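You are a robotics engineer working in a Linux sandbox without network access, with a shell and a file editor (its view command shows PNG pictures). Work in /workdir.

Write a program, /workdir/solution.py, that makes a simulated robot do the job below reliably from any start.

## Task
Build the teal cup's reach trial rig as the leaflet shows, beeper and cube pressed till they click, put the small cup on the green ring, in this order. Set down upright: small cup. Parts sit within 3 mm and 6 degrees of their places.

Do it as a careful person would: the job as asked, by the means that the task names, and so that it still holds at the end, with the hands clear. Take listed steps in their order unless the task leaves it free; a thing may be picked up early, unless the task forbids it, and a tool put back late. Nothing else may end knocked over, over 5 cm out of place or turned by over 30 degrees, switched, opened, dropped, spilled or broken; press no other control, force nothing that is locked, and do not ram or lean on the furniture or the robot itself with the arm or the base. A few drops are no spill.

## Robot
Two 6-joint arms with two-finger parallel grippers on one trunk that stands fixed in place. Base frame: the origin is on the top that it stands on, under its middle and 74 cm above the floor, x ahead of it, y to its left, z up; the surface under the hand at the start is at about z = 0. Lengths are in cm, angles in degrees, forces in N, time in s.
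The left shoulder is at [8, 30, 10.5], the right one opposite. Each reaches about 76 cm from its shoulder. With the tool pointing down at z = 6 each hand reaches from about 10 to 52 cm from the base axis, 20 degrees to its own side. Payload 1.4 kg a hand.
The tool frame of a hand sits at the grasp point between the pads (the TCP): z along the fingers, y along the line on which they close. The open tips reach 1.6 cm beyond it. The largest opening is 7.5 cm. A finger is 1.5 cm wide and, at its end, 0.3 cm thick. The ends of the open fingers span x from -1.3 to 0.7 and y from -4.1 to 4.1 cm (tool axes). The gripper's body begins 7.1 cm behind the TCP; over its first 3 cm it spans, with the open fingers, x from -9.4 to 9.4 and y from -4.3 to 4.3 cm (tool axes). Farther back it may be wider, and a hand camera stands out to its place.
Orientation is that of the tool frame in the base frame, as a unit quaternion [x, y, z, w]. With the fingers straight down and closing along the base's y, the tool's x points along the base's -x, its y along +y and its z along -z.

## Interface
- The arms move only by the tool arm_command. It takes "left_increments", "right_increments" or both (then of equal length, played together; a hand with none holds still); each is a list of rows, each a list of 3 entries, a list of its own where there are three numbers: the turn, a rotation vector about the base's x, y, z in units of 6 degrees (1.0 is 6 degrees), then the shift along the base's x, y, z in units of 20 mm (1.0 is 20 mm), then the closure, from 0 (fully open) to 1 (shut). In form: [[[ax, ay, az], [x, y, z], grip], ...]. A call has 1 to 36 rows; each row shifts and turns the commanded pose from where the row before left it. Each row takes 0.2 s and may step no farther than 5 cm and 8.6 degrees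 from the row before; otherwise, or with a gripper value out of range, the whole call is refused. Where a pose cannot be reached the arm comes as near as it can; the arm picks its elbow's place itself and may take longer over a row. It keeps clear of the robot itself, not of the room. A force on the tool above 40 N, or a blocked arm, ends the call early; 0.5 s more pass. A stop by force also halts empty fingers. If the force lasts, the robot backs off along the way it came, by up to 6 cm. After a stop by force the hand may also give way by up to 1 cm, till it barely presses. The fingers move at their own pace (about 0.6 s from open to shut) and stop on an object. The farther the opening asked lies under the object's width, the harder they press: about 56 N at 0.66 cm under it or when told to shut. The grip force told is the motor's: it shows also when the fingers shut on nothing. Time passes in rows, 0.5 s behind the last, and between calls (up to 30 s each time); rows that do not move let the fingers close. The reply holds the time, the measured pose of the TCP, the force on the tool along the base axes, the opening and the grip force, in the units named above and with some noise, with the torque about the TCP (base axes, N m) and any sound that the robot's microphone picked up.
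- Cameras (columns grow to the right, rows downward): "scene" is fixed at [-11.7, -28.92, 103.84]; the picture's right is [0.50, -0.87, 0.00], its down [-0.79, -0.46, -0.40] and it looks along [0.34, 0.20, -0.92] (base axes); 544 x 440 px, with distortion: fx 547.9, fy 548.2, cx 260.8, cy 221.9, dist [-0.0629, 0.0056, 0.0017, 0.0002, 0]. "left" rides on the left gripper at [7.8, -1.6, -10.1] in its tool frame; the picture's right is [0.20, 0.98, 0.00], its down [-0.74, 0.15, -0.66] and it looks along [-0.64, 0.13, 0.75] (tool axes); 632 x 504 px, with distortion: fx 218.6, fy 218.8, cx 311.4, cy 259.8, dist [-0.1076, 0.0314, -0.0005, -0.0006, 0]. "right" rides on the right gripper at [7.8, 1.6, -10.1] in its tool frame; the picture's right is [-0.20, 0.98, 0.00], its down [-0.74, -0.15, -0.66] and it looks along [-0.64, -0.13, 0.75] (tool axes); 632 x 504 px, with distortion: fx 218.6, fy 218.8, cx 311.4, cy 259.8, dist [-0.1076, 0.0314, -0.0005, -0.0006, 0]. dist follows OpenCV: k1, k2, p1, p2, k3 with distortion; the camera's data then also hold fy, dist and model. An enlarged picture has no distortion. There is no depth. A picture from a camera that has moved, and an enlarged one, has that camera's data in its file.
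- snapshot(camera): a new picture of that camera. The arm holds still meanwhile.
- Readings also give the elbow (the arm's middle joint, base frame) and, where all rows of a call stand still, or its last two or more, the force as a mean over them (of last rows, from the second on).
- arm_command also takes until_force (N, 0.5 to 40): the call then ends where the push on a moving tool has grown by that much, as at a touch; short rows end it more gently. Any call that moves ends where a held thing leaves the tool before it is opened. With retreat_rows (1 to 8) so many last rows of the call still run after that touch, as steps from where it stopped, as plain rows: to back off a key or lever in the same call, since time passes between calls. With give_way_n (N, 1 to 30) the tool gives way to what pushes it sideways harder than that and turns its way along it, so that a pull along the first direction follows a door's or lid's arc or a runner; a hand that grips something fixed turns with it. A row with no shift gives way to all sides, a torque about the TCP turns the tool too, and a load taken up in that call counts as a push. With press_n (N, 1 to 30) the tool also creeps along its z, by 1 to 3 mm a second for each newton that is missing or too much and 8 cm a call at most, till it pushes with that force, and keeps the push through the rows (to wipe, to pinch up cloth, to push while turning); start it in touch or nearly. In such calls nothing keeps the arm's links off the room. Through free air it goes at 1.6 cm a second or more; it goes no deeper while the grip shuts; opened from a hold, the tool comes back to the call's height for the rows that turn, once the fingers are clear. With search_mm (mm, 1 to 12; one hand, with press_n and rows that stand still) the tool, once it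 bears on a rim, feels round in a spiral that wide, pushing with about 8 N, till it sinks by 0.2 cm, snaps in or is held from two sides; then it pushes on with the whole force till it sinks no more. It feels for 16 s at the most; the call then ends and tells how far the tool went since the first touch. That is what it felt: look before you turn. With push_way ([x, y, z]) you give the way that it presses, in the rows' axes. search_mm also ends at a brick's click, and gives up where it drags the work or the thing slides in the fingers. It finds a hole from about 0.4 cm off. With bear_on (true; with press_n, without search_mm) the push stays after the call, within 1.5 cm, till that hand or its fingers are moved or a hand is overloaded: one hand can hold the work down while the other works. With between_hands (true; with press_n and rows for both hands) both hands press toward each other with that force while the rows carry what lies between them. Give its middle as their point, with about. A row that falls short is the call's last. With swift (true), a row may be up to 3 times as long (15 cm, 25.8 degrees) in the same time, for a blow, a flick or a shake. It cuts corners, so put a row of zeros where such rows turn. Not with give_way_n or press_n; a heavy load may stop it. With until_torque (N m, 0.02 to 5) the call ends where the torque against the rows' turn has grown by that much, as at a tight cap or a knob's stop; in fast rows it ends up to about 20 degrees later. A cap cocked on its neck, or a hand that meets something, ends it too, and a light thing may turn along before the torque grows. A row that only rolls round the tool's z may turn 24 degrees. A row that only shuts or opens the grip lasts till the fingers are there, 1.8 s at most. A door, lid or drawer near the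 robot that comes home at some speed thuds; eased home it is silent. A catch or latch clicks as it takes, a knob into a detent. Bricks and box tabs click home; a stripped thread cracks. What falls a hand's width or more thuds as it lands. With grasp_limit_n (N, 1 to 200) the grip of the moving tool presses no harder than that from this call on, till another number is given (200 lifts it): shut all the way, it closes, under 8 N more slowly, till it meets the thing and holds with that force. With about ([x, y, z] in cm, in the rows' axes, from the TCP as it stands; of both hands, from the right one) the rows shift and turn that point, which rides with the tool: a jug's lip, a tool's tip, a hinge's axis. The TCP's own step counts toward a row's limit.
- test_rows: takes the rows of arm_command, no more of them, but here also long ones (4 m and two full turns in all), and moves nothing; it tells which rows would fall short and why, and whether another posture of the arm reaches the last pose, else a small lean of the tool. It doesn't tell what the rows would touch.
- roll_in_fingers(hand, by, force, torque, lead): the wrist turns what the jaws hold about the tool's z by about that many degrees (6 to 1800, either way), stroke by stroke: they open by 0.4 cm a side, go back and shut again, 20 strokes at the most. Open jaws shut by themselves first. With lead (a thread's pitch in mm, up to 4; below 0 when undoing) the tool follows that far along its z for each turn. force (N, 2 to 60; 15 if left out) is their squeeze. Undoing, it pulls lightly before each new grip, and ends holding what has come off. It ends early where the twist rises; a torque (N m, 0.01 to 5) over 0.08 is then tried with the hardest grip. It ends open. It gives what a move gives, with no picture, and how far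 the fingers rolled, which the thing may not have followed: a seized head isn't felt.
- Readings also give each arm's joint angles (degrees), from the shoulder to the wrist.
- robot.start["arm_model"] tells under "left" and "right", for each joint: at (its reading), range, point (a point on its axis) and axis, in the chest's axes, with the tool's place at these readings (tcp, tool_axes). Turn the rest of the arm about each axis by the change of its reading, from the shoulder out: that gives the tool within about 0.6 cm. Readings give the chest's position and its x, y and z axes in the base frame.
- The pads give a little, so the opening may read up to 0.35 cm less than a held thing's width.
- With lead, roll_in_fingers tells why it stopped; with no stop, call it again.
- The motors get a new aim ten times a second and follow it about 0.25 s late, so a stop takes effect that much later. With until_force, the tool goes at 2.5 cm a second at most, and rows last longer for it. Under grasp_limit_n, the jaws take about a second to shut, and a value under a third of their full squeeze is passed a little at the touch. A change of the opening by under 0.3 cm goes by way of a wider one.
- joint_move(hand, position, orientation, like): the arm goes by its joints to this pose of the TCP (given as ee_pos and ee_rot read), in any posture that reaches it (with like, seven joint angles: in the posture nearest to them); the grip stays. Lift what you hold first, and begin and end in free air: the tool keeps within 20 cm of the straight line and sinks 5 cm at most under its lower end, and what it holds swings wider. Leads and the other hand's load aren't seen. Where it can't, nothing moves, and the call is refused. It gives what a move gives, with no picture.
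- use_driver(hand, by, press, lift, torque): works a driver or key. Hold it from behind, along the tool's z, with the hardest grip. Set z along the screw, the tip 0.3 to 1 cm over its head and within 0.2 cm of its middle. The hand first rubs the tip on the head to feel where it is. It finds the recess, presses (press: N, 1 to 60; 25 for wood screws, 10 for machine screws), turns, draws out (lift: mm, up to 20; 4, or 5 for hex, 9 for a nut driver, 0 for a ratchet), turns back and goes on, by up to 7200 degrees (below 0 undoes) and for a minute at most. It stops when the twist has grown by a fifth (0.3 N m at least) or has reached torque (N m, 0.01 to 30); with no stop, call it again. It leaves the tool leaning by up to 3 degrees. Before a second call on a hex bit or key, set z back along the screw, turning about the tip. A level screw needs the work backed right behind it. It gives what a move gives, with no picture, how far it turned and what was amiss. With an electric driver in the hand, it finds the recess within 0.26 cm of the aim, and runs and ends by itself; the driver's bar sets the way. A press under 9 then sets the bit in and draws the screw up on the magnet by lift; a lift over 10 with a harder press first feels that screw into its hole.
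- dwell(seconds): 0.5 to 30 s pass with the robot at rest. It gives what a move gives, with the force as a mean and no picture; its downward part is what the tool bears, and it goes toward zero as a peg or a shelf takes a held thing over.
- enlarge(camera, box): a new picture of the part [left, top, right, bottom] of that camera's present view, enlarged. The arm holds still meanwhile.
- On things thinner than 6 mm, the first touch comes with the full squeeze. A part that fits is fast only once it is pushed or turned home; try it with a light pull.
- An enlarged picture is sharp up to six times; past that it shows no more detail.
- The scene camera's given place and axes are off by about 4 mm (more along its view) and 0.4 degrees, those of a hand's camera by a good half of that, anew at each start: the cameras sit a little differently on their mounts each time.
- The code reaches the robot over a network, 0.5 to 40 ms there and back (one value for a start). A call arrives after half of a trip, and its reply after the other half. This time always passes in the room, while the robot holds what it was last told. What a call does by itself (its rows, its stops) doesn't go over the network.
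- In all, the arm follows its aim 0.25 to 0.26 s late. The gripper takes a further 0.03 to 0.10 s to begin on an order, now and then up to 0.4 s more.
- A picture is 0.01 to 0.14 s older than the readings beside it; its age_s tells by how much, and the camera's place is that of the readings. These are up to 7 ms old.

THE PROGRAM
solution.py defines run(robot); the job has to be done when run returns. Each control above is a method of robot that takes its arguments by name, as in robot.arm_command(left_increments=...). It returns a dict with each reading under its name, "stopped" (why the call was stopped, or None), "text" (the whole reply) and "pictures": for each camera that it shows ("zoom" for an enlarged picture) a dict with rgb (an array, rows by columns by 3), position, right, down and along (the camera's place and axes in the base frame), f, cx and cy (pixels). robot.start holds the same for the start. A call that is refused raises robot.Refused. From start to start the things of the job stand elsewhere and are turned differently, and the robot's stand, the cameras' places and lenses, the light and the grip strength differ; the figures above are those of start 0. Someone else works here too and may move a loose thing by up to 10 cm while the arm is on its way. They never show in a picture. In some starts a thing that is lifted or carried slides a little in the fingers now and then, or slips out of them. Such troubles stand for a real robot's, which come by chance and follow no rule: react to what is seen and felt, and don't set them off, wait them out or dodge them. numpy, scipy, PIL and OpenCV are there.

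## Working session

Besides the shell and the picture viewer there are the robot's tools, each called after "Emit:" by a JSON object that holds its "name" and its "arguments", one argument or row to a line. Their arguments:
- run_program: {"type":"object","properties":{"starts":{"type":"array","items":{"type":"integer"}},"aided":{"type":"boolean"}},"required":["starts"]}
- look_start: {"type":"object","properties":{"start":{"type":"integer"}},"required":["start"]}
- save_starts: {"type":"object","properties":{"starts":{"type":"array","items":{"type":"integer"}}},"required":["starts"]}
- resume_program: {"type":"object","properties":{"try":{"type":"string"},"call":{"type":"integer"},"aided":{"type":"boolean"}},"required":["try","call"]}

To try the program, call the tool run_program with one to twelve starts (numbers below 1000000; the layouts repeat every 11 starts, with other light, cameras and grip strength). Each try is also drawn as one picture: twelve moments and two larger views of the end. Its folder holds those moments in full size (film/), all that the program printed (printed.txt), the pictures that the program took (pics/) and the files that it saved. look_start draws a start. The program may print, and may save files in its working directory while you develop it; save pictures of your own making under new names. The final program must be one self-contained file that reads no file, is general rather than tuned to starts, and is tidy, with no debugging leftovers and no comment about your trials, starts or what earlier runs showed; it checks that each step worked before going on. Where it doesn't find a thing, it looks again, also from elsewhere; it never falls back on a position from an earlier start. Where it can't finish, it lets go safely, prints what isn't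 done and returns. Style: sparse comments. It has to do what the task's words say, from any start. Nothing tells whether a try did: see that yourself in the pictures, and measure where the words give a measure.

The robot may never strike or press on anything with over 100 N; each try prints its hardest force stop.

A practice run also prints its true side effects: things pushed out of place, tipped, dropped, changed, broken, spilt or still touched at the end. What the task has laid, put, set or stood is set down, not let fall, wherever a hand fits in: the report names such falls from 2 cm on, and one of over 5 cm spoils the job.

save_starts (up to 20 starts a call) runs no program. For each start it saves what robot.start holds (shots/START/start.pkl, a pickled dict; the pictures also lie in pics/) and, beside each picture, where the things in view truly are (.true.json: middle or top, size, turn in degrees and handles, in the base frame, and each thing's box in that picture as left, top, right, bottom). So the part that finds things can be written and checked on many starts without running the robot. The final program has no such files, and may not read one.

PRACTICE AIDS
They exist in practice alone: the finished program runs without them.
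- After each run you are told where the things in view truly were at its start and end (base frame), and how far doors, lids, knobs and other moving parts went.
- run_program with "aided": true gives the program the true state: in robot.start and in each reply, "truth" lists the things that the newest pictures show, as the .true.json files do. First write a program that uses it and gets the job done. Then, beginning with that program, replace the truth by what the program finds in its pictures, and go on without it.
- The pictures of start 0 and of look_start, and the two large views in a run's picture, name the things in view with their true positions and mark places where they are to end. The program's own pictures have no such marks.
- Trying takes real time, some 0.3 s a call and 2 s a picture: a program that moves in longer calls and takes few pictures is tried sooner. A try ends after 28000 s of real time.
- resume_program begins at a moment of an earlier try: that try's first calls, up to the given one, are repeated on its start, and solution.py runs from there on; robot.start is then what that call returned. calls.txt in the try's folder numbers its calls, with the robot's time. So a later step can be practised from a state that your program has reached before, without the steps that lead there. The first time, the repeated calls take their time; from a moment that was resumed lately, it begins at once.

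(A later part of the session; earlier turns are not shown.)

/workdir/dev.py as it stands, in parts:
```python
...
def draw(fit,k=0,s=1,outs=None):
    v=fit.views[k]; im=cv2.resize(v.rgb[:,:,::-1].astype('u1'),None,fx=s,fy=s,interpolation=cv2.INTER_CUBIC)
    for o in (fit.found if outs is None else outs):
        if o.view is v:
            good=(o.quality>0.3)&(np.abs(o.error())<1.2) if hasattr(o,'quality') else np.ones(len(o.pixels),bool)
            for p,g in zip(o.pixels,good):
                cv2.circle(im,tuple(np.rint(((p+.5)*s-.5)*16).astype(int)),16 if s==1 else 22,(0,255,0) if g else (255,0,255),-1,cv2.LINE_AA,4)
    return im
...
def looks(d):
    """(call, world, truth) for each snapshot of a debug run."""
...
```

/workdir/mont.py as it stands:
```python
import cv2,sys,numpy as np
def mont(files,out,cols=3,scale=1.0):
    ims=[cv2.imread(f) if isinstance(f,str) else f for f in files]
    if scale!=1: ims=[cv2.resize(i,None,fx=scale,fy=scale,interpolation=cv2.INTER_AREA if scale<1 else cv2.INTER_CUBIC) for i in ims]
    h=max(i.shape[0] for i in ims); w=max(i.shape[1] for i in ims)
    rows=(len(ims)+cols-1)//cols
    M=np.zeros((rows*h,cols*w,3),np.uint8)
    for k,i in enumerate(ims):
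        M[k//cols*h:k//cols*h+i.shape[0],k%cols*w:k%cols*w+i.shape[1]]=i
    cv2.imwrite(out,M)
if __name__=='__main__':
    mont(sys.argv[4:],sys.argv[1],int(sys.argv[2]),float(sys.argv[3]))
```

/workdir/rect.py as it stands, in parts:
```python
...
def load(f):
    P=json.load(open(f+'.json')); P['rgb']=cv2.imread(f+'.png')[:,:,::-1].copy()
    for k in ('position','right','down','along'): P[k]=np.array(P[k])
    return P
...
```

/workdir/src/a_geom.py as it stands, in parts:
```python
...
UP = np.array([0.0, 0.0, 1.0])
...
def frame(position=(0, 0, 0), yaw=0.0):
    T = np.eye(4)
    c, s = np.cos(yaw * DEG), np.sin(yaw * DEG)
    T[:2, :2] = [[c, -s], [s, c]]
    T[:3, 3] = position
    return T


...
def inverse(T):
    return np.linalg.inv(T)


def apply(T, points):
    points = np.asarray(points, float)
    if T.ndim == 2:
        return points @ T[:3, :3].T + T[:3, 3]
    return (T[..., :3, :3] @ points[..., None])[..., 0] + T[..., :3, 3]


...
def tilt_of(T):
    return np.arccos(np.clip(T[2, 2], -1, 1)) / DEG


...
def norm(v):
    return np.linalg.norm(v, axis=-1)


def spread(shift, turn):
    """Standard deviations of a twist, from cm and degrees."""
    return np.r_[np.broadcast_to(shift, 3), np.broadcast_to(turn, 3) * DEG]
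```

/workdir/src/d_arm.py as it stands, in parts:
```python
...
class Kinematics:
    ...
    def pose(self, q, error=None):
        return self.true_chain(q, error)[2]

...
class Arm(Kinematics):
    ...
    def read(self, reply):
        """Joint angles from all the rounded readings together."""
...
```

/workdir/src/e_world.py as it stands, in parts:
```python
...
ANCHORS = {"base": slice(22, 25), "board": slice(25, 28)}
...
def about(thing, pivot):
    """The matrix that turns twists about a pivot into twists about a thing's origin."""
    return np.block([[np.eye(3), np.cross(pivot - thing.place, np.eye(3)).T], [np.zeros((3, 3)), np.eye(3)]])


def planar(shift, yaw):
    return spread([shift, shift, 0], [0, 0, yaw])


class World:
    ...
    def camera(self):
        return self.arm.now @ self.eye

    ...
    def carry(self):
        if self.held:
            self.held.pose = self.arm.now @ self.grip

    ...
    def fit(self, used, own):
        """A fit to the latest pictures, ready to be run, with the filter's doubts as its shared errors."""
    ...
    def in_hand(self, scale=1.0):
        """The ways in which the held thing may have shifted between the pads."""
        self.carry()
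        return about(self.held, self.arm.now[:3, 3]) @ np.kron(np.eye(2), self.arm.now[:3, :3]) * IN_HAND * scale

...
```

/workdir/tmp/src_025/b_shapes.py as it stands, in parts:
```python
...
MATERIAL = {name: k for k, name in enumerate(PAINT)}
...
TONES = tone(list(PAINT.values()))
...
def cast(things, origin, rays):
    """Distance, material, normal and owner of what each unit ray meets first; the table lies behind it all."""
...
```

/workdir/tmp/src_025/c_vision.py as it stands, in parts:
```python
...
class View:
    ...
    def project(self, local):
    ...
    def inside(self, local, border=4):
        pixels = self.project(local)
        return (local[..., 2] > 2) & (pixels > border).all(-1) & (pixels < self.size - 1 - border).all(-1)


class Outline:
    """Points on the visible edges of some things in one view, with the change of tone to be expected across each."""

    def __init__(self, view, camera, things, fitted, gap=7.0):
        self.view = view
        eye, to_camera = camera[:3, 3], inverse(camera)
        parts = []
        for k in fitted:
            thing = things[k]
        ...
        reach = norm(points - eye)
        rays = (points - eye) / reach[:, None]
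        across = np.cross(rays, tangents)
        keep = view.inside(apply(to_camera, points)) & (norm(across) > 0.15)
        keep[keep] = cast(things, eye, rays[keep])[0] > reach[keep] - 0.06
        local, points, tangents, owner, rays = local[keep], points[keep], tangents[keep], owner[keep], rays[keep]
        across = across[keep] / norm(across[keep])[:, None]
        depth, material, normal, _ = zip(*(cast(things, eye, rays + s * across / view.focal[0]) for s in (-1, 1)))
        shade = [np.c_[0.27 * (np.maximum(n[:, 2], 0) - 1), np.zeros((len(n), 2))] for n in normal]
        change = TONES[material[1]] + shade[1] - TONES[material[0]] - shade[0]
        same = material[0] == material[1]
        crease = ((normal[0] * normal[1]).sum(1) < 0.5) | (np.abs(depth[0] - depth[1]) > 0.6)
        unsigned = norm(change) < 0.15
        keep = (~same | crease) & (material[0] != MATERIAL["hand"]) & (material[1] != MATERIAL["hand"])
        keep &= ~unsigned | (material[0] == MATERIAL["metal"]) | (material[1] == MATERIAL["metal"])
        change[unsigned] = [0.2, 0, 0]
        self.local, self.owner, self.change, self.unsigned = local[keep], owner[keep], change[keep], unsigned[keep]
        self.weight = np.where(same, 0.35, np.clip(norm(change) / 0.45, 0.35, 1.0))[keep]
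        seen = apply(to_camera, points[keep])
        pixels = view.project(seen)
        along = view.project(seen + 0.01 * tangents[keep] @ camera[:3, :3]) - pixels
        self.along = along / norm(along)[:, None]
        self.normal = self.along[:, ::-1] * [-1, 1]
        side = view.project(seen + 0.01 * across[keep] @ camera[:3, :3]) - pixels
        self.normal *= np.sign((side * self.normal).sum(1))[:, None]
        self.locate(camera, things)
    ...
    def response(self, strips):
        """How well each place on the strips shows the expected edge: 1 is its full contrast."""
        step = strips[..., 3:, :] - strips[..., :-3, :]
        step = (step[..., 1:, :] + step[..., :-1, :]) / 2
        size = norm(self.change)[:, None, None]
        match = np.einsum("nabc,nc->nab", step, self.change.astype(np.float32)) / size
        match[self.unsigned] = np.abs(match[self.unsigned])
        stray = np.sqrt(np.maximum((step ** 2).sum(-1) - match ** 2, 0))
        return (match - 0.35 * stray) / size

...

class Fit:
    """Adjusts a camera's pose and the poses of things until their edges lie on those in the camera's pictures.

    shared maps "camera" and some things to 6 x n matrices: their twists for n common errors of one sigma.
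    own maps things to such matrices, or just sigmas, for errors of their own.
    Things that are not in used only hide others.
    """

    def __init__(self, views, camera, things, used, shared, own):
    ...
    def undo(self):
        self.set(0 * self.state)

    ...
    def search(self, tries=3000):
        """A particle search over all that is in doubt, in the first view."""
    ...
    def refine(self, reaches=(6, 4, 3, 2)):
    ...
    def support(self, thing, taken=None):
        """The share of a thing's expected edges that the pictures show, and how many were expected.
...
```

Emit:
{"name": "run_program", "arguments": {
  "starts": [1,2,6,7,8,9],
  "aided": true
}}

```text
start 1: the program ran to its end; ended at 622 s after 300 calls; force stops 0; side effects: none; picture: runs/027_start1/film.png
truly, at the start (base frame, cm): trial base middle [23.2, -21.1, 1.8], turned -74.0 degrees; slotted post middle [29.8, 17.3, 6.3], turned -86.0 degrees; slotted post middle [30.2, 10.8, 6.3], turned -86.0 degrees; orange screen middle [36.9, 9.3, 4.6], turned -86.0 degrees; top rail middle [23.3, 9.3, 2.3], turned -86.0 degrees; marker cube middle [30.6, 5.3, 2.6], turned -86.0 degrees; blue beeper middle [31.1, -1.2, 2.0], turned -86.0 degrees; small cup middle [20.4, -47.5, 4.1], turned -128.0 degrees; green ring top [21.9, -25.7, 1.4], turned -74.0 degrees; yellow wooden block middle [33.0, 29.0, 2.0], turned -76.0 degrees; red tomato tub middle [43.0, -43.1, 4.1], turned -16.0 degrees; blue wooden block middle [28.0, 40.0, 2.0], turned -93.0 degrees; trial rig leaflet middle [53.0, 16.5, 13.3], turned -90.0 degrees; microphone mute button middle [50.6, -16.0, 4.3], slid to -0.0 (shut 0.0, open 0.2); microphone middle [47.5, -14.4, 2.8], turned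 -26.0 degrees; red wooden block middle [23.0, 32.0, 2.0], turned -110.0 degrees
truly, at the end (base frame, cm): trial base middle [23.2, -21.1, 1.8], turned -74.0 degrees; slotted post middle [26.4, -11.9, 6.9], turned -164.0 degrees; slotted post middle [30.7, -27.4, 6.9], turned -74.0 degrees; orange screen middle [28.5, -19.7, 7.4], turned -74.0 degrees; top rail middle [28.6, -19.7, 12.9], turned -74.0 degrees; marker cube middle [12.4, -25.4, 1.8], turned -113.0 degrees; blue beeper middle [19.7, -15.9, 2.6], turned -121.0 degrees; small cup middle [20.4, -47.5, 4.1], turned -128.0 degrees; green ring top [21.9, -25.6, 1.4], turned -74.0 degrees; blue wooden block middle [28.0, 40.0, 2.0], turned -93.0 degrees; green wooden block middle [22.0, 50.0, 2.0], turned -59.0 degrees; yellow corn tub middle [23.0, 62.0, 2.8], turned -60.0 degrees; cereal bowl middle [52.0, 47.0, 3.4], turned -90.0 degrees; yellow wooden block middle [33.0, 29.0, 2.0], turned -76.0 degrees; red wooden block middle [23.0, 32.0, 2.0], turned -110.0 degrees; foam windscreen middle [42.0, -11.7, 3.7], turned -26.0 degrees
truly, parts that move: microphone mute button slides from 0 (shut) to 2 (open) mm: -0 at the start, -0 to -0 on the way, -0 at the end
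OK    !! DROP beeper 19 [ 27.2 -16.1   4.6] 45
   !! EXAM 27 beeper [ 28.1 -15.7   2.6] 0 False true ([28.8, -15.2, 2.6], -127.0, 0)
   !! DROP post 2 65 [27.6 -4.   4.2] 18
   !! find post 2
   !! EXAM 75 post 2 [29.9 -8.5  1.5] 86 True true ([30.8, -8.0, 1.5], 94.0, 94)
   !! RIGHT 45 > -48 at [ 27. -18.   1.] tilt 0
   !! SLID post 2 [ 0.46  0.05 -0.08  0.09  5.17  0.35]
   !! SLID post 2 [-0.46 -0.04 -0.   -0.29 -6.24 -0.35]
   !! EXAM 95 post 2 [ 26.9 -17.7   6.9] 0 False true ([27.7, -17.0, 6.9], -61.0, 0)
   !! SLID post 1 [ 0.13  0.05 -0.49  0.05  1.35  0.21]
   !! DROP cube 278 [ 16.6 -25.1   5.9] 53
   !! find cube
   !! find cube
   !! EXAM 299 cube [ 11.7 -26.2   1.8] 90 True true ([12.4, -25.4, 1.8], -113.0, 90)
Stopped: the cube lies where the hand cannot get at it.
Not in place: cube, cup

start 2: the program ran to its end; ended at 911 s after 427 calls; force stops 0; side effects: none; picture: runs/027_start2/film.png
truly, at the start (base frame, cm): trial base middle [23.6, -18.4, 1.8], turned -75.0 degrees; slotted post middle [29.6, 17.6, 6.3], turned -95.0 degrees; slotted post middle [29.0, 11.2, 6.3], turned -95.0 degrees; orange screen middle [35.3, 8.6, 4.6], turned -95.0 degrees; top rail middle [22.0, 10.7, 2.3], turned -95.0 degrees; marker cube middle [28.6, 5.7, 2.6], turned -95.0 degrees; blue beeper middle [28.0, -0.8, 2.0], turned -95.0 degrees; small cup middle [27.7, -41.5, 4.1], turned -96.0 degrees; green ring top [22.2, -22.9, 1.4], turned -75.0 degrees; yellow wooden block middle [33.0, 29.0, 2.0], turned -76.0 degrees; blue wooden block middle [28.0, 40.0, 2.0], turned -93.0 degrees; trial rig leaflet middle [53.0, 16.5, 13.3], turned -90.0 degrees; microphone mute button middle [50.6, -16.0, 4.3], slid to -0.0 (shut 0.0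, open 0.2); microphone middle [47.5, -14.4, 2.8], turned -26.0 degrees; red wooden block middle [23.0, 32.0, 2.0], turned -110.0 degrees; foam windscreen middle [42.0, -11.7, 3.7], turned -26.0 degrees
truly, at the end (base frame, cm): trial base middle [23.7, -18.4, 1.8], turned -75.0 degrees; slotted post middle [27.0, -9.2, 6.9], turned -165.0 degrees; slotted post middle [31.0, -24.7, 6.9], turned -165.0 degrees; orange screen middle [29.0, -17.0, 7.4], turned -76.0 degrees; top rail middle [28.9, -17.0, 12.9], turned -75.0 degrees; marker cube middle [28.9, -17.0, 15.0], turned -75.0 degrees; blue beeper middle [20.2, -13.1, 2.6], turned -171.0 degrees; small cup middle [22.3, -22.9, 5.5], turned -109.0 degrees; green ring top [22.3, -22.9, 1.4], turned -75.0 degrees; blue wooden block middle [28.0, 40.0, 2.0], turned -93.0 degrees; green wooden block middle [22.0, 50.0, 2.0], turned -59.0 degrees; cereal bowl middle [52.0, 47.0, 3.4], turned -90.0 degrees; yellow wooden block middle [33.0, 29.0, 2.0], turned -76.0 degrees; red wooden block middle [23.0, 32.0, 2.0], turned -110.0 degrees; foam windscreen middle [42.0, -11.7, 3.7], turned -26.0 degrees; grey tray middle [47.0, 73.0, 1.8], turned 0.0 degrees
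truly, parts that move: microphone mute button slides from 0 (shut) to 2 (open) mm: -0 at the start, -0 to -0 on the way, -0 at the end
OK    !! DROP beeper 15 [ 20.3 -22.3   5.9] 56
   !! find beeper
   !! EXAM 28 beeper [ 24.2 -22.6   3.8] 91 True true ([23.8, -22.4, 3.4], -157.0, 90)
   !! RIGHT -29 > -22 at [14. -1.  2.] tilt 98
   !! EXAM 50 beeper [14.1 -2.4  1.9] 90 True true ([12.7, -2.8, 2.0], -178.0, 90)
   !! RIGHT -26 > 48 at [14. 15.  1.] tilt 16
   !! MOVED 51 blue beeper [12.7 -2.8  2. ] -> [12.8  3.5  2. ] 167.0 90
   !! find beeper
   !! EXAM 58 beeper [14.3  3.8  1.9] 90 True true ([12.8, 3.5, 2.0], 167.0, 90)
   !! RIGHT 2 > 2 at [13. 10.  2.] tilt 90
   !! EXAM 76 beeper [13.7  9.3  1.9] 90 True true ([11.9, 8.8, 2.0], -148.0, 90)
   !! RIGHT 46 > -28 at [14. -2.  1.] tilt 16
   !! EXAM 96 beeper [14.1 -2.5  1.2] 0 False true ([12.7, -2.8, 1.2], -138.0, 0)
   !! DROP post 2 132 [25.2 -7.4  5.4] 27
   !! find post 2
   !! EXAM 142 post 2 [24.6 -8.4  2.4] 90 True true ([23.5, -8.4, 2.4], -163.0, 90)
   !!

start 6: the program ran to its end; ended at 349 s after 112 calls; force stops 0; side effects: none; picture: runs/027_start6/film.png
truly, at the start (base frame, cm): trial base middle [22.9, -18.2, 1.8], turned -93.0 degrees; slotted post middle [21.9, 17.0, 6.3], turned -88.0 degrees; slotted post middle [22.1, 10.5, 6.3], turned -88.0 degrees; orange screen middle [28.7, 8.7, 4.6], turned -88.0 degrees; top rail middle [15.2, 9.2, 2.3], turned -88.0 degrees; marker cube middle [22.3, 5.0, 2.6], turned -88.0 degrees; blue beeper middle [22.5, -1.5, 2.0], turned -88.0 degrees; small cup middle [25.3, -45.2, 4.1], turned -128.0 degrees; green ring top [20.2, -22.1, 1.4], turned -93.0 degrees; yellow wooden block middle [33.0, 29.0, 2.0], turned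 -76.0 degrees; blue wooden block middle [28.0, 40.0, 2.0], turned -93.0 degrees; trial rig leaflet middle [53.0, 16.5, 13.3], turned -90.0 degrees; microphone mute button middle [50.6, -16.0, 4.3], slid to -0.0 (shut 0.0, open 0.2); red wooden block middle [23.0, 32.0, 2.0], turned -110.0 degrees; microphone middle [47.5, -14.4, 2.8], turned -26.0 degrees; foam windscreen middle [42.0, -11.7, 3.7], turned -26.0 degrees
truly, at the end (base frame, cm): trial base middle [22.9, -18.2, 1.8], turned -93.0 degrees; slotted post middle [21.9, 17.0, 6.3], turned -88.0 degrees; slotted post middle [8.2, -22.6, 1.0], turned 179.0 degrees; orange screen middle [28.7, 8.7, 4.6], turned -88.0 degrees; top rail middle [15.2, 9.2, 2.3], turned -88.0 degrees; marker cube middle [22.3, 5.0, 2.6], turned -88.0 degrees; blue beeper middle [21.2, -12.1, 2.6], turned 159.0 degrees; small cup middle [25.3, -45.2, 4.1], turned -128.0 degrees; green ring top [20.2, -22.1, 1.4], turned -93.0 degrees; blue wooden block middle [28.0, 40.0, 2.0], turned -93.0 degrees; green wooden block middle [22.0, 50.0, 2.0], turned -59.0 degrees; yellow corn tub middle [23.0, 62.0, 2.8], turned -60.0 degrees; cereal bowl middle [52.0, 47.0, 3.4], turned -90.0 degrees; red wooden block middle [23.0, 32.0, 2.0], turned -110.0 degrees; yellow wooden block middle [33.0, 29.0, 2.0], turned -76.0 degrees; foam windscreen middle [42.0, -11.7, 3.7], turned -26.0 degrees
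truly, parts that move: microphone mute button slides from 0 (shut) to 2 (open) mm: -0 at the start, -0 to -0 on the way, -0 at the end
OK    !! DROP beeper 18 [23.4 -8.6  4.7] 47
   !! find beeper
   !! find beeper
   !! EXAM 31 beeper [23.5 -6.   2.2] 28 True true ([22.2, -5.7, 1.9], -76.0, 29)
   !! RIGHT 0 > 28 at [ 30. -37.   0.] tilt 0
   !! EXAM 50 beeper [ 30.2 -36.6   1.2] 0 False true ([30.0, -35.8, 1.2], 101.0, 0)
   !! DROP post 2 90 [ 19.1 -14.7   4.5] 13
   !! find post 2
Stopped: the post 2 was not found.
Not in place: post 1, post 2, cube, screen, rail, cup

start 7: the program ran to its end; ended at 1526 s after 700 calls; force stops 0; side effects: none; picture: runs/027_start7/film.png
truly, at the start (base frame, cm): trial base middle [23.2, -41.6, 1.8], turned -90.0 degrees; slotted post middle [30.4, -0.7, 6.3], turned -99.0 degrees; slotted post middle [29.4, -7.1, 6.3], turned -99.0 degrees; orange screen middle [35.5, -10.0, 4.6], turned -99.0 degrees; top rail middle [22.3, -7.0, 2.3], turned -99.0 degrees; marker cube middle [28.6, -12.5, 2.6], turned -99.0 degrees; blue beeper middle [27.6, -19.0, 2.0], turned -99.0 degrees; small cup middle [26.7, -63.5, 4.1], turned -97.0 degrees; foam windscreen middle [42.0, -31.7, 3.7], turned -26.0 degrees; microphone middle [47.5, -34.4, 2.8], turned -26.0 degrees; microphone mute button middle [50.6, -36.0, 4.3], slid to -0.0 (shut 0.0, open 0.2); cereal bowl middle [52.0, 27.0, 3.4], turned -90.0 degrees; blue wooden block middle [28.0, 20.0, 2.0], turned -93.0 degrees; green wooden block middle [22.0, 30.0, 2.0], turned -59.0 degrees; yellow corn tub middle [23.0, 42.0, 2.8], turned -60.0 degrees; yellow wooden block middle [33.0, 9.0, 2.0], turned -76.0 degrees
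truly, at the end (base frame, cm): trial base middle [23.2, -41.6, 1.8], turned -90.0 degrees; slotted post middle [28.7, -33.6, 6.9], turned -90.0 degrees; slotted post middle [28.7, -49.7, 6.9], turned 90.0 degrees; orange screen middle [28.7, -41.5, 7.4], turned 90.0 degrees; top rail middle [28.7, -41.7, 12.9], turned -90.0 degrees; marker cube middle [28.7, -41.7, 15.0], turned 90.0 degrees; blue beeper middle [21.3, -35.6, 2.6], turned -129.0 degrees; small cup middle [20.7, -45.6, 5.5], turned 177.0 degrees; green ring top [20.7, -45.6, 1.4], turned -90.0 degrees; yellow corn tub middle [23.0, 42.0, 2.8], turned -60.0 degrees; grey tray middle [47.0, 53.0, 1.8], turned 0.0 degrees; green wooden block middle [22.0, 30.0, 2.0], turned -59.0 degrees; cereal bowl middle [52.0, 27.0, 3.4], turned -90.0 degrees; foam windscreen middle [42.0, -31.7, 3.7], turned -26.0 degrees; blue wooden block middle [28.0, 20.0, 2.0], turned -93.0 degrees; microphone middle [47.5, -34.4, 2.8], turned -26.0 degrees
truly, parts that move: microphone mute button slides from 0 (shut) to 2 (open) mm: -0 at the start, -0 to -0 on the way, -0 at the end; yellow pole clamp slides from -547 (shut) to 514 (open) mm: -0 at the start, -0 to -0 on the way, -0 at the end
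OK    !! DROP beeper 15 [ 26.  -29.8   3.7] 50
   !! find beeper
   !! EXAM 25 beeper [ 28.7 -24.1   1.2] 0 False true ([28.6, -23.6, 1.2], -90.0, 0)
   !! DROP post 2 61 [ 25.6 -22.2   3.8] 17
   !! find post 2
   !! EXAM 71 post 2 [ 30.  -21.2   2. ] 89 True true ([29.9, -20.7, 1.8], -67.0, 90)
   !! RIGHT 33 > -56 at [ 18. -60.   0.] tilt 0
   !! EXAM 81 post 2 [ 29.9 -21.2   2. ] 89 True true ([29.9, -20.7, 1.8], -67.0, 90)
   !! RIGHT 33 > -56 at [ 19. -65.   0.] tilt 0
   !! EXAM 91 post 2 [ 29.9 -21.2   1.9] 89 True true ([29.9, -20.7, 1.8], -67.0, 90)
   !! RIGHT 33 > -56 at [ 19. -65.   0.] tilt 0
   !! EXAM 101 post 2 [ 29.9 -21.2   1.9] 89 True true ([29.9, -20.7, 1.8], -67.0, 90)
   !! RIGHT 33 > -56 at [ 18. -60.   0.] tilt 0
   !! EXAM 122 post 2 [ 18.1 -59.5   5.5] 0 False true ([17.6, -58.9, 5.5], 89.0, 180)
   !! find post 2
   !! find post 2
   !! EXAM 134 post 2 [ 18.1 -5

start 8: the program ran to its end; ended at 1664 s after 707 calls; force stops 0; side effects: none; picture: runs/027_start8/film.png
truly, at the start (base frame, cm): trial base middle [23.4, -36.0, 1.8], turned -92.0 degrees; slotted post middle [22.3, 5.3, 6.3], turned -102.0 degrees; slotted post middle [21.0, -1.1, 6.3], turned -102.0 degrees; orange screen middle [27.0, -4.4, 4.6], turned -102.0 degrees; top rail middle [14.0, -0.7, 2.3], turned -102.0 degrees; marker cube middle [19.9, -6.5, 2.6], turned -102.0 degrees; blue beeper middle [18.6, -12.8, 2.0], turned -102.0 degrees; small cup middle [23.9, -56.7, 4.1], turned -82.0 degrees; green ring top [20.8, -39.9, 1.4], turned -92.0 degrees; foam windscreen middle [42.0, -21.7, 3.7], turned -26.0 degrees; microphone middle [47.5, -24.4, 2.8], turned -26.0 degrees; microphone mute button middle [50.6, -26.0, 4.3], slid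 to -0.0 (shut 0.0, open 0.2); blue wooden block middle [28.0, 30.0, 2.0], turned -93.0 degrees; yellow wooden block middle [33.0, 19.0, 2.0], turned -76.0 degrees; cereal bowl middle [52.0, 37.0, 3.4], turned -90.0 degrees; red wooden block middle [23.0, 22.0, 2.0], turned -110.0 degrees
truly, at the end (base frame, cm): trial base middle [23.4, -36.0, 1.8], turned -92.0 degrees; slotted post middle [29.1, -28.1, 6.9], turned -91.0 degrees; slotted post middle [28.7, -44.1, 6.9], turned -91.0 degrees; orange screen middle [28.9, -36.0, 7.4], turned 89.0 degrees; top rail middle [28.9, -36.1, 12.9], turned -91.0 degrees; marker cube middle [28.9, -36.1, 15.0], turned -91.0 degrees; blue beeper middle [21.6, -29.9, 2.6], turned -139.0 degrees; small cup middle [20.9, -39.8, 5.5], turned 24.0 degrees; green ring top [20.8, -39.9, 1.4], turned -92.0 degrees; yellow corn tub middle [23.0, 52.0, 2.8], turned -60.0 degrees; green wooden block middle [22.0, 40.0, 2.0], turned -59.0 degrees; blue wooden block middle [28.0, 30.0, 2.0], turned -93.0 degrees; grey tray middle [47.0, 63.0, 1.8], turned 0.0 degrees; cereal bowl middle [52.0, 37.0, 3.4], turned -90.0 degrees; red wooden block middle [23.0, 22.0, 2.0], turned -110.0 degrees; yellow wooden block middle [33.0, 19.0, 2.0], turned -76.0 degrees
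truly, parts that move: microphone mute button slides from 0 (shut) to 2 (open) mm: -0 at the start, -0 to -0 on the way, -0 at the end
OK    !! DROP beeper 16 [ 16.8 -16.7   3.3] 48
   !! EXAM 24 beeper [ 16.9 -14.6   2. ] 0 False true ([16.7, -14.3, 2.0], -88.0, 0)
   !! DROP post 2 59 [ 26.2 -25.9   5. ] 29
   !! find post 2
   !! EXAM 69 post 2 [ 31.3 -19.9   1. ] 90 True true ([31.1, -19.4, 1.0], -178.0, 90)
   !! RIGHT 34 > -56 at [ 14. -54.   0.] tilt 0
   !! EXAM 89 post 2 [ 14.  -54.3   5.5] 0 False true ([14.1, -54.0, 5.5], 0.0, 180)
   !! find post 2
   !! EXAM 98 post 2 [ 15.2 -55.9   5.6] 21 True true ([14.1, -54.0, 5.5], 0.0, 180)
   !! find post 2
   !! EXAM 105 post 2 [ 14.  -54.3   5.5] 0 False true ([14.1, -54.0, 5.5], 0.0, 180)
the post 2 could not be picked up; trying again
the post 2 could not be picked up; trying again
the post 2 could not be picked up; trying again
the arm was held up (it fell short); trying again
   !! find post 2
   !! EXAM 271 post 2 [ 15.1 -55.8   5.6] 19 True true ([14.1, -54.0,

start 9: the program ran to its end; ended at 313 s after 106 calls; force stops 0; side effects: none; picture: runs/027_start9/film.png
truly, at the start (base frame, cm): trial base middle [24.5, -39.9, 1.8], turned -84.0 degrees; slotted post middle [17.6, -1.1, 6.3], turned -91.0 degrees; slotted post middle [17.6, -7.6, 6.3], turned -91.0 degrees; orange screen middle [24.0, -9.6, 4.6], turned -91.0 degrees; top rail middle [10.6, -8.5, 2.3], turned -91.0 degrees; marker cube middle [17.5, -13.1, 2.6], turned -91.0 degrees; blue beeper middle [17.4, -19.6, 2.0], turned -91.0 degrees; small cup middle [26.8, -61.4, 4.1], turned -115.0 degrees; green ring top [22.4, -44.1, 1.4], turned -84.0 degrees; foam windscreen middle [42.0, -31.7, 3.7], turned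 -26.0 degrees; microphone middle [47.5, -34.4, 2.8], turned -26.0 degrees; microphone mute button middle [50.6, -36.0, 4.3], slid to -0.0 (shut 0.0, open 0.2); cereal bowl middle [52.0, 27.0, 3.4], turned -90.0 degrees; blue wooden block middle [28.0, 20.0, 2.0], turned -93.0 degrees; green wooden block middle [22.0, 30.0, 2.0], turned -59.0 degrees; yellow corn tub middle [23.0, 42.0, 2.8], turned -60.0 degrees
truly, at the end (base frame, cm): trial base middle [24.5, -39.9, 1.8], turned -84.0 degrees; slotted post middle [17.6, -1.1, 6.3], turned -91.0 degrees; slotted post middle [15.5, -56.0, 5.5], turned -89.0 degrees; orange screen middle [24.0, -9.6, 4.6], turned -91.0 degrees; top rail middle [10.6, -8.5, 2.3], turned -91.0 degrees; marker cube middle [17.5, -13.1, 2.6], turned -91.0 degrees; blue beeper middle [21.9, -34.1, 2.6], turned -143.0 degrees; small cup middle [26.8, -61.4, 4.1], turned -115.0 degrees; green ring top [22.4, -44.1, 1.4], turned -84.0 degrees; cereal bowl middle [52.0, 27.0, 3.4], turned -90.0 degrees; blue wooden block middle [28.0, 20.0, 2.0], turned -93.0 degrees; green wooden block middle [22.0, 30.0, 2.0], turned -59.0 degrees; yellow corn tub middle [23.0, 42.0, 2.8], turned -60.0 degrees; yellow wooden block middle [33.0, 9.0, 2.0], turned -76.0 degrees; red wooden block middle [23.0, 12.0, 2.0], turned -110.0 degrees; grey tray middle [47.0, 53.0, 1.8], turned 0.0 degrees
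truly, parts that move: microphone mute button slides from 0 (shut) to 2 (open) mm: -0 at the start, -0 to -0 on the way, -0 at the end
OK    !! DROP beeper 15 [ 21.9 -19.3   3.5] 46
   !! EXAM 23 beeper [ 22.2 -18.8   2. ] 0 False true ([21.5, -18.3, 2.0], -101.0, 0)
   !! DROP post 2 59 [ 25.1 -41.6   4.4] 27
   !! find post 2
   !! EXAM 69 post 2 [ 31.1 -40.4   2.4] 90 True true ([31.1, -39.7, 2.4], 85.0, 90)
   !! RIGHT 34 > -56 at [ 15. -56.   0.] tilt 0
   !! EXAM 89 post 2 [ 15.  -56.2   5.5] 0 False true ([15.5, -56.0, 5.5], -89.0, 180)
   !! find post 2
Stopped: the post 2 was not found.
Not in place: post 1, post 2, cube, screen, rail, cup
```

```bash
cd /workdir; sed -n '/EXAM 89/,$p' runs/027_start9/debug.txt | cut -c1-150 | head -12; echo; sed -n '/EXAM 105/,$p' runs/027_start8/debug.txt | cut -c1-150 | head -32; echo; sed -n '/EXAM 71/,/EXAM 81/p' runs/027_start7/debug.txt | cut -c1-150 | head -16
```

```text
   !! EXAM 89 post 2 [ 15.  -56.2   5.5] 0 False true ([15.5, -56.0, 5.5], -89.0, 180)
   grasp yaw -1 lean 25
    [90] travel at [ 14.92 -56.31  14.5 ] lead [ 0.43  0.25 -0.24  0.09 -0.46 -0.34] F [-0.5  1.3 -0.7] w 4.21 
  fit64 [91] v1 base:0.83/206 post 2:0.33/98 dcam [-0.1   0.01  0.09] [0.15 0.05 0.02]
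  fit65 [91] v1 base:0.83/206 post 2:0.31/101 dcam [-0.11  0.01  0.09] [0.16 0.04 0.01]
   !! find post 2
  fit66 [91] v1 base:0.81/206 board:0.49/3 post 1:0.00/0 cube:0.00/0 beeper:0.75/50 screen:0.00/0 rail:0.00/0 dcam [-0.1   0.03  0.06] [0.09 0.   0.03
  fit67 [91] v1 post 2:0.20/47 dcam [0.   0.   0.02] [-0.04  0.01  0.01]
  fit68 [91] v1 post 2:0.13/46 dcam [ 0.01 -0.01  0.  ] [-0.01  0.    0.02]
  fit69 [91] v1 post 2:0.12/67 dcam [-0.01  0.   -0.  ] [-0.   -0.   -0.01]
  fit70 [91] v1 post 2:0.30/55 dcam [-0.04  0.05 -0.01] [-0.01 -0.01 -0.08]
  fit71 [91] v1 post 2:0.14/41 dcam [-0.02  0.04 -0.  ] [-0.01 -0.01 -0.05]

   !! EXAM 105 post 2 [ 14.  -54.3   5.5] 0 False true ([14.1, -54.0, 5.5], 0.0, 180)
   grasp yaw -91 lean 25
    [106] travel at [ 14.11 -54.14  14.62] lead [-0.19 -0.22  0.23 -0.32  0.17  0.01] F [-1.3  0.2  0.9] w 4.22 
  fit160 [107] v1 base:0.00/0 post 2:0.40/101 dcam [ 0.   -0.02 -0.  ] [-0.01 -0.05 -0.01]
  fit161 [107] v1 base:0.00/0 post 2:0.40/101 dcam [-0.   -0.   -0.02] [ 0.   -0.01 -0.  ]
  fit162 [108] v2 base:0.00/0 post 2:0.39/389 dcam [-0.01  0.03 -0.05] [ 0.02  0.03 -0.02]
    [109] straight at [ 14.03 -54.05  13.1 ] lead [-0.42 -0.37  0.28 -0.49 -0.48 -0.72] F [ 0.3 -0.9  1.1] w 4.22 
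    [110] straight at [ 13.91 -54.12   7.52] lead [-0.14  0.36  0.24 -0.4  -0.48 -0.49] F [ 0.8 -0.8  1.6] w 4.22 
  fit163 [111] v1 board:0.00/0 post 2:0.30/141 dcam [ 0.04 -0.04  0.05] [-0.01 -0.   -0.02]
    [112] straight at [ 13.96 -54.21  14.54] lead [-0.04  0.34 -0.69  0.54  0.08 -0.02] F [-0.4  1.  -0.6] w 4.22 
   grasp yaw -91 lean 25
    [113] travel at [ 14.13 -54.06  14.48] lead [-0.12 -0.25  0.08  0.62 -0.42  0.05] F [-0.4 -1.2  0.4] w 4.22 
  fit164 [114] v1 base:0.00/0 post 2:0.40/102 dcam [-0.   -0.02 -0.01] [-0.01 -0.   -0.01]
  fit165 [114] v1 base:0.00/0 post 2:0.39/102 dcam [-0.   -0.   -0.02] [ 0. -0. -0.]
  fit166 [115] v2 base:0.00/0 post 2:0.38/396 dcam [ 0.    0.   -0.04] [-0.    0.04 -0.02]
    [116] straight at [ 13.98 -53.85  13.04] lead [-0.33 -0.38  0.18 -0.63 -0.41 -0.45] F [ 0.1 -0.9  0. ] w 4.22 
    [117] nudge at [ 14.05 -53.99  13.06] lead [-0.18 -0.02 -0.3  -0.48 -0.07  0.09] F [ 0.3 -0.8 -0.1] w 4.22 
    [118] straight at [ 13.98 -54.08   7.65] lead [-0.07  0.68  0.14 -0.34  0.05 -0.2 ] F [0.2 0.6 0.3] w 4.22 
  fit167 [119] v1 board:0.00/0 post 2:0.32/143 dcam [ 0.04 -0.02  0.02] [-0.   -0.02 -0.  ]
    [120] straight at [ 14.11 -54.11  14.61] lead [-0.1   0.47 -0.85  0.52  0.15 -0.09] F [-0.2  1.  -1.2] w 4.22 
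   grasp yaw -90 lean 25
    [121] travel at [ 14.05 -54.08  14.57] lead [ 0.04  0.6  -0.35  0.6   0.18 -0.29] F [-0.3  0.5  0.1] w 4.22 
  fit168 [122] v1 base:0.00/0 post 2:0.41/105 dcam [ 0.01 -0.01 -0.01] [ 0.   -0.02  0.01]
  fit169 [122] v1 base:0.00/0 post 2:0.42/109 dcam [ 0.   -0.   -0.02] [ 0.01 -0.    0.  ]
  fit170 [123] v2 base:0.00/0 post 2:0.40/397 dcam [-0.    0.01 -0.02] [ 0.02 -0.   -0.02]
    [124] straight at [ 14.02 -53.93  13.05] lead [-0.33 -0.26  0.13 -0.32 -0.18  0.05] F [-0.1 -1.4  0.6] w 4.22 
    [125] straight at [ 14.03 -53.97   7.52] lead [-0.35  0.46  0.15 -0.28 -0.44 -0.45] F [-1.2  0.3  1.4] w 4.22 
  fit171 [126] v1 board:0.00/0 post 2:0.31/145 dcam [-0.03 -0.02  0.03] [-0.01  0.   -0.02]
    [127] straight at [ 14.06 -53.96  14.37] lead [-0.07  0.47 -1.15  0.76  0.18  0.06] F [ 0.   0.9 -1.1] w 4.22 
   grasp yaw -90 lean 25
    [128] travel at [ 13.96 -53.95  14.64] lead [-0.28  0.12 -0.68  0.23 -0.15 -0.53] F [ 0.3  1.1 -0.9] w 4.22 
  fit172 [129] v1 base:0.00/0 post 2:0.40/108 dcam [ 0.01  0.   -0.02] [ 0.01 -0.01  0.02]

   !! EXAM 71 post 2 [ 30.  -21.2   2. ] 89 True true ([29.9, -20.7, 1.8], -67.0, 90)
   !! RIGHT 33 > -56 at [ 18. -60.   0.] tilt 0
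    [72] travel at [ 29.39 -21.38   6.74] lead [-0.1   0.21  0.2  -0.4  -0.56 -0.64] F [1.8 0.6 0.3] w 4.2 
  fit44 [73] v1 board:0.70/68 post 1:0.45/45 post 2:0.66/118 cube:0.95/152 beeper:0.00/0 screen:0.89/33 rail:0.88/26 dcam [ 0.2  -0.   -0.03] [-0.04 -
  fit45 [74] v2 post 2:0.58/303 dcam [-0.05 -0.02  0.02] [-0.03  0.01  0.02]
  fit46 [74] v2 post 2:0.51/338 dcam [-0.   -0.01  0.01] [-0.01  0.02 -0.  ]
  fit47 [74] v2 board:0.60/129 post 1:0.48/44 post 2:0.59/303 cube:0.90/234 beeper:0.00/0 screen:0.87/53 rail:0.89/26 dcam [-0.05 -0.02  0.01] [ 0.01 
    [75] straight at [ 29.51 -21.28   5.27] lead [-0.05  0.54  0.32 -0.49  0.35  0.29] F [ 0.5 -0.8  1.1] w 4.2 
    [76] straight at [ 29.5  -21.34   3.1 ] lead [-0.09  0.99  0.56 -1.06  0.43  0.33] F [-0.1  0.4  1.3] w 4.2 
  fit48 [77] v1 board:0.61/54 post 2:0.28/143 dcam [-0.04 -0.04  0.06] [ 0.01 -0.02  0.28]
    [78] straight at [ 29.63 -21.33   6.69] lead [-0.13 -0.62 -0.34  0.25  0.11  0.05] F [-0.1  0.4 -0.7] w 4.2 
   !! look_at 78
    [79] travel at [ 28.1  -22.82  18.46] lead [-0.11  0.39 -0.52  0.46 -0.35  0.86] F [-1.7 -0.7 -0.7] w 4.2 
  fit49 [80] v1 board:0.54/56 post 1:0.71/54 post 2:0.73/79 cube:0.73/100 beeper:0.91/50 screen:0.82/36 rail:0.82/17 dcam [-0.05  0.    0.04] [-0.11  
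  fit50 [81] v2 post 2:0.58/233 dcam [-0.01  0.    0.01] [-0.01 -0.01 -0.01]
  fit51 [81] v2 post 2:0.53/228 dcam [-0.   -0.01  0.  ] [ 0.02 -0.02 -0.01]
```

```bash
cd /workdir; python3 - <<'EOF'
from dev import *
import glob
ims=[]
for d,c in (('027_start9',91),('027_start8',111),('027_start7',77)):
    for cc,s,make,truth in looks('runs/'+d):
        if cc==c:
            w=make(); t=w.things['post 2']; fit=w.fit([t],{t:planar(.2,1)}).search().refine(); print(fit.support(t))
            px=w.views[0].project(apply(inverse(w.camera),t.centre))*3; h=210
            raw=cv2.resize(w.views[0].rgb[:,:,::-1].astype('u1'),None,fx=3,fy=3,interpolation=cv2.INTER_CUBIC); im=draw(fit,0,3)
            x,y=np.clip(px,h,np.array(im.shape[1::-1])-h).astype(int)
            ims.append(np.vstack([raw[y-h:y+h,x-h:x+h],im[y-h:y+h,x-h:x+h]]))
cv2.imwrite('tmp/m.png',np.hstack(ims))
EOF
```

```text
(np.float64(0.3523488774279114), np.float64(97.13606435780339))
(np.float64(0.3036259045507968), np.float64(140.70942450688813))
(np.float64(0.32353826860261575), np.float64(144.60293417873493))
```

View /workdir/tmp/m.png

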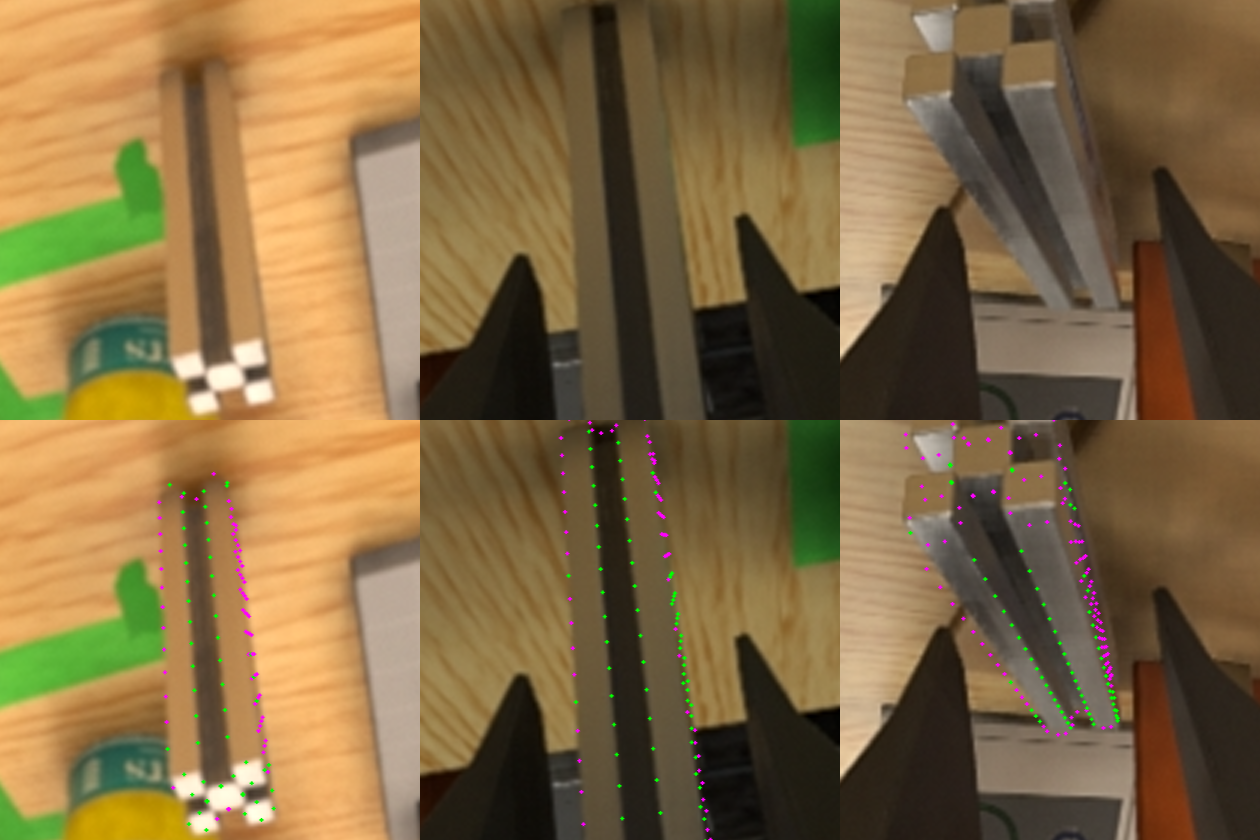

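```bash
cd /workdir; cat > t47.py <<'EOF'
# post support by situation, true and displaced
from dev import *
from multiprocessing import Pool
import collections
if len(sys.argv)>1: exec(open(sys.argv[1]).read())
def one(d):
    out=[]; seen=collections.Counter()
    for c,s,make,truth in looks(d):
        if 'post 1' not in s['things']: continue
        w=None
        for n in ('post 1','post 2'):
            P,by=s['things'][n]; kind=by or ('free' if tilt_of(P)<5 else 'lying')
            if seen[kind]>=(5 if by else 8): continue
            w=w or make(); w.carry(); t=w.things[n]
            if norm(t.centre-w.camera[:3,3])>24 or not w.views[0].inside(apply(inverse(w.camera),t.centre),40): continue
            if not by and not any(u['name']=='slotted post' and norm(t.centre-u['centre'])<1.8 for u in truth): continue
            if by=='board' and c<8: continue
            own={t:w.in_hand(1.5) if by=='camera' else about(t,t.centre)*spread(.25,1.2)}
            f=w.fit([t],own).search().refine(); a=f.support(t); p=t.pose.copy(); f.undo()
            t.carrier=None; w.held=None; t.pose=frame(w.camera[:3,0]*[3.5,3.5,0])@t.pose; b=w.fit([t],{t:about(t,t.centre)*spread(.6,4)}).search().refine().support(t); w=None
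            seen[kind]+=1; out.append((kind,a[0],b[0],a[1],d,c,p))
    return out
if __name__=='__main__':
    D=sorted(glob.glob('runs/027*')+glob.glob('runs/020*')+glob.glob('runs/025_start[134]'))
    R=sum(Pool(2).map(one,D),[]); pickle.dump(R,open('tmp/t47_%s.pkl'%(sys.argv[1][4:-3] if len(sys.argv)>1 else 'now'),'wb'))
    for k in ('board','camera','base','free','lying'):
        a=np.array([r[1:4] for r in R if r[0]==k]); print(k,len(a),'true',np.percentile(a[:,0],[0,10,50,90]),'false',np.percentile(a[:,1],[50,90,100]),'n',np.median(a[:,2]).round())
EOF
python3 - <<'EOF'
s=open('/workdir/src/c_vision.py').read()
cls=s[s.index('class Outline:'):s.index('class Fit:')]
old=cls[cls.index("        shade = [np.c_"):cls.index("        same = material[0]")]
mirror='''        tones = []
        for d, m, n in zip(depth, material, normal):
            out = rays - 2 * (rays * n).sum(1, keepdims=True) * n
            at, m = (m == MATERIAL["metal"]) & (out[:, 2] < -0.1), m.copy()
            if at.any():
                spots = eye + d[at, None] * rays[at]
                spots = spots - out[at] * spots[:, 2:] / out[at, 2:] - 300 * UP
                m[at] = cast([t for t in things if t.kind in ANCHORS], 300 * UP, spots / norm(spots)[:, None])[1]
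            tones.append(TONES[m] + np.outer(np.maximum(n[:, 2], 0) - 1, [0.27, 0, 0]))
        change = tones[1] - tones[0]
'''
graze='''        keep &= ~(np.isin(material, [MATERIAL["metal"], MATERIAL["slot"]]).all(0) & (np.abs((np.array(normal) * rays).sum(-1)).min(0) < 0.2))
        change[unsigned] = [0.2'''
open('/workdir/tmp/va.py','w').write(cls.replace(old,mirror))
open('/workdir/tmp/vb.py','w').write(cls.replace("        change[unsigned] = [0.2",graze))
open('/workdir/tmp/vc.py','w').write(cls.replace(old,mirror).replace("        change[unsigned] = [0.2",graze))
EOF
export OMP_NUM_THREADS=1; time python3 t47.py; for v in a b c; do echo $v; python3 t47.py tmp/v$v.py; done
```

```text
board 65 true [0.   0.   0.65 0.93] false [0.03 0.47 0.65] n 57.0
camera 57 true [0.19 0.44 0.63 0.74] false [0.15 0.33 0.47] n 87.0
base 46 true [0.39 0.45 0.72 0.87] false [0.24 0.4  0.7 ] n 59.0
free 26 true [0.26 0.29 0.4  0.61] false [0.12 0.34 0.48] n 103.0
lying 22 true [0.38 0.4  0.56 0.71] false [0.18 0.25 0.28] n 104.0
a
board 65 true [0.   0.   0.65 0.93] false [0.03 0.47 0.65] n 57.0
camera 57 true [0.19 0.44 0.63 0.74] false [0.15 0.33 0.47] n 87.0
base 46 true [0.39 0.45 0.72 0.87] false [0.24 0.4  0.7 ] n 59.0
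free 26 true [0.26 0.29 0.4  0.61] false [0.12 0.34 0.48] n 103.0
lying 22 true [0.38 0.4  0.56 0.71] false [0.18 0.25 0.28] n 104.0
b
board 65 true [0.   0.   0.65 0.93] false [0.03 0.47 0.65] n 57.0
camera 57 true [0.19 0.44 0.63 0.74] false [0.15 0.33 0.47] n 87.0
base 46 true [0.39 0.45 0.72 0.87] false [0.24 0.4  0.7 ] n 59.0
free 26 true [0.26 0.29 0.4  0.61] false [0.12 0.34 0.48] n 103.0
lying 22 true [0.38 0.4  0.56 0.71] false [0.18 0.25 0.28] n 104.0
c
board 65 true [0.   0.   0.65 0.93] false [0.03 0.47 0.65] n 57.0
camera 57 true [0.19 0.44 0.63 0.74] false [0.15 0.33 0.47] n 87.0
base 46 true [0.39 0.45 0.72 0.87] false [0.24 0.4  0.7 ] n 59.0
free 26 true [0.26 0.29 0.4  0.61] false [0.12 0.34 0.48] n 103.0
lying 22 true [0.38 0.4  0.56 0.71] false [0.18 0.25 0.28] n 104.0
real	1m56.976s
user	2m52.356s
sys	0m2.906s
```

```bash
cd /workdir; sed -i 's/^if len(sys.argv)>1: exec(open(sys.argv\[1\]).read())/import dev\nif len(sys.argv)>1: exec(open(sys.argv[1]).read(),dev.__dict__)/' t47.py; export OMP_NUM_THREADS=1; for v in a b c; do echo $v; python3 t47.py tmp/v$v.py; done
```

```text
a
board 65 true [0.   0.   0.4  0.63] false [0.1  0.43 0.67] n 49.0
camera 57 true [0.17 0.29 0.49 0.65] false [0.11 0.32 0.38] n 79.0
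base 46 true [0.48 0.54 0.68 0.82] false [0.19 0.41 0.49] n 50.0
free 26 true [0.27 0.3  0.47 0.65] false [0.14 0.39 0.73] n 81.0
lying 22 true [0.27 0.4  0.5  0.71] false [0.12 0.24 0.26] n 101.0
b
board 65 true [0.   0.   0.67 0.93] false [0.03 0.5  0.81] n 53.0
camera 57 true [0.07 0.4  0.62 0.75] false [0.12 0.31 0.68] n 73.0
base 46 true [0.4  0.46 0.71 0.87] false [0.22 0.34 0.87] n 56.0
free 26 true [0.25 0.26 0.38 0.59] false [0.1  0.2  0.45] n 96.0
lying 22 true [0.25 0.34 0.55 0.71] false [0.1  0.26 0.62] n 96.0
c
board 65 true [0.   0.   0.35 0.65] false [0.1  0.37 0.72] n 41.0
camera 57 true [0.13 0.23 0.51 0.65] false [0.09 0.26 0.36] n 64.0
base 46 true [0.41 0.51 0.69 0.85] false [0.19 0.33 0.63] n 47.0
free 26 true [0.24 0.26 0.46 0.65] false [0.11 0.35 0.59] n 72.0
lying 22 true [0.35 0.41 0.51 0.73] false [0.12 0.27 0.42] n 84.0
```

```bash
cd /workdir; python3 - <<'EOF'
s=open('/workdir/src/c_vision.py').read()
cls=s[s.index('class Outline:'):s.index('class Fit:')]
a=cls.replace('''        self.weight = np.where(same''','''        mirrors = [(m == MATERIAL["metal"]) & (n[:, 2] < 0.5) for m, n in zip(material, normal)]
        self.darkening = ((mirrors[0] * 1.0 - mirrors[1]) * ~np.isin(material, [MATERIAL["slot"], MATERIAL["dark"]]).any(0))[keep]
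        self.weight = np.where(same''')
for name,k in (('d',0.25),('e',0.35)):
    open(f'/workdir/tmp/v{name}.py','w').write(a.replace('''        return (match - 0.35 * stray) / size''',f'''        return np.maximum((match - 0.35 * stray) / size, step[..., 0] * self.darkening[:, None, None] / {k} - (self.darkening == 0)[:, None, None])'''))
EOF
export OMP_NUM_THREADS=1; for v in d e; do echo $v; python3 t47.py tmp/v$v.py; done; python3 - <<'EOF'
import pickle,numpy as np
A,B=(pickle.load(open(f'/workdir/tmp/t47_{k}.pkl','rb')) for k in ('now','vd'))
for k in ('board','camera','base','free','lying'):
    d=np.array([np.linalg.norm(a[6][:3,3]-b[6][:3,3]) for a,b in zip(A,B) if a[0]==k]); print(k,np.percentile(d,[50,90,100]).round(2))
EOF
```

```text
d
board 65 true [0.   0.   0.71 0.93] false [0.15 0.62 0.74] n 58.0
camera 57 true [0.29 0.53 0.72 0.79] false [0.21 0.43 0.54] n 87.0
base 46 true [0.59 0.66 0.77 0.87] false [0.28 0.46 0.82] n 58.0
free 26 true [0.39 0.43 0.62 0.73] false [0.31 0.62 0.7 ] n 106.0
lying 22 true [0.38 0.42 0.6  0.72] false [0.17 0.3  0.57] n 106.0
e
board 65 true [0.   0.   0.69 0.93] false [0.15 0.6  0.71] n 58.0
camera 57 true [0.25 0.51 0.71 0.79] false [0.18 0.35 0.6 ] n 87.0
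base 46 true [0.59 0.66 0.76 0.87] false [0.25 0.48 0.86] n 58.0
free 26 true [0.36 0.41 0.6  0.71] false [0.27 0.42 0.64] n 105.0
lying 22 true [0.3  0.38 0.58 0.72] false [0.16 0.29 0.72] n 105.0
board [0.01 0.03 0.1 ]
camera [0.01 0.1  0.3 ]
base [0.01 0.05 0.36]
free [0.05 0.19 0.4 ]
lying [0.01 0.09 0.17]
```

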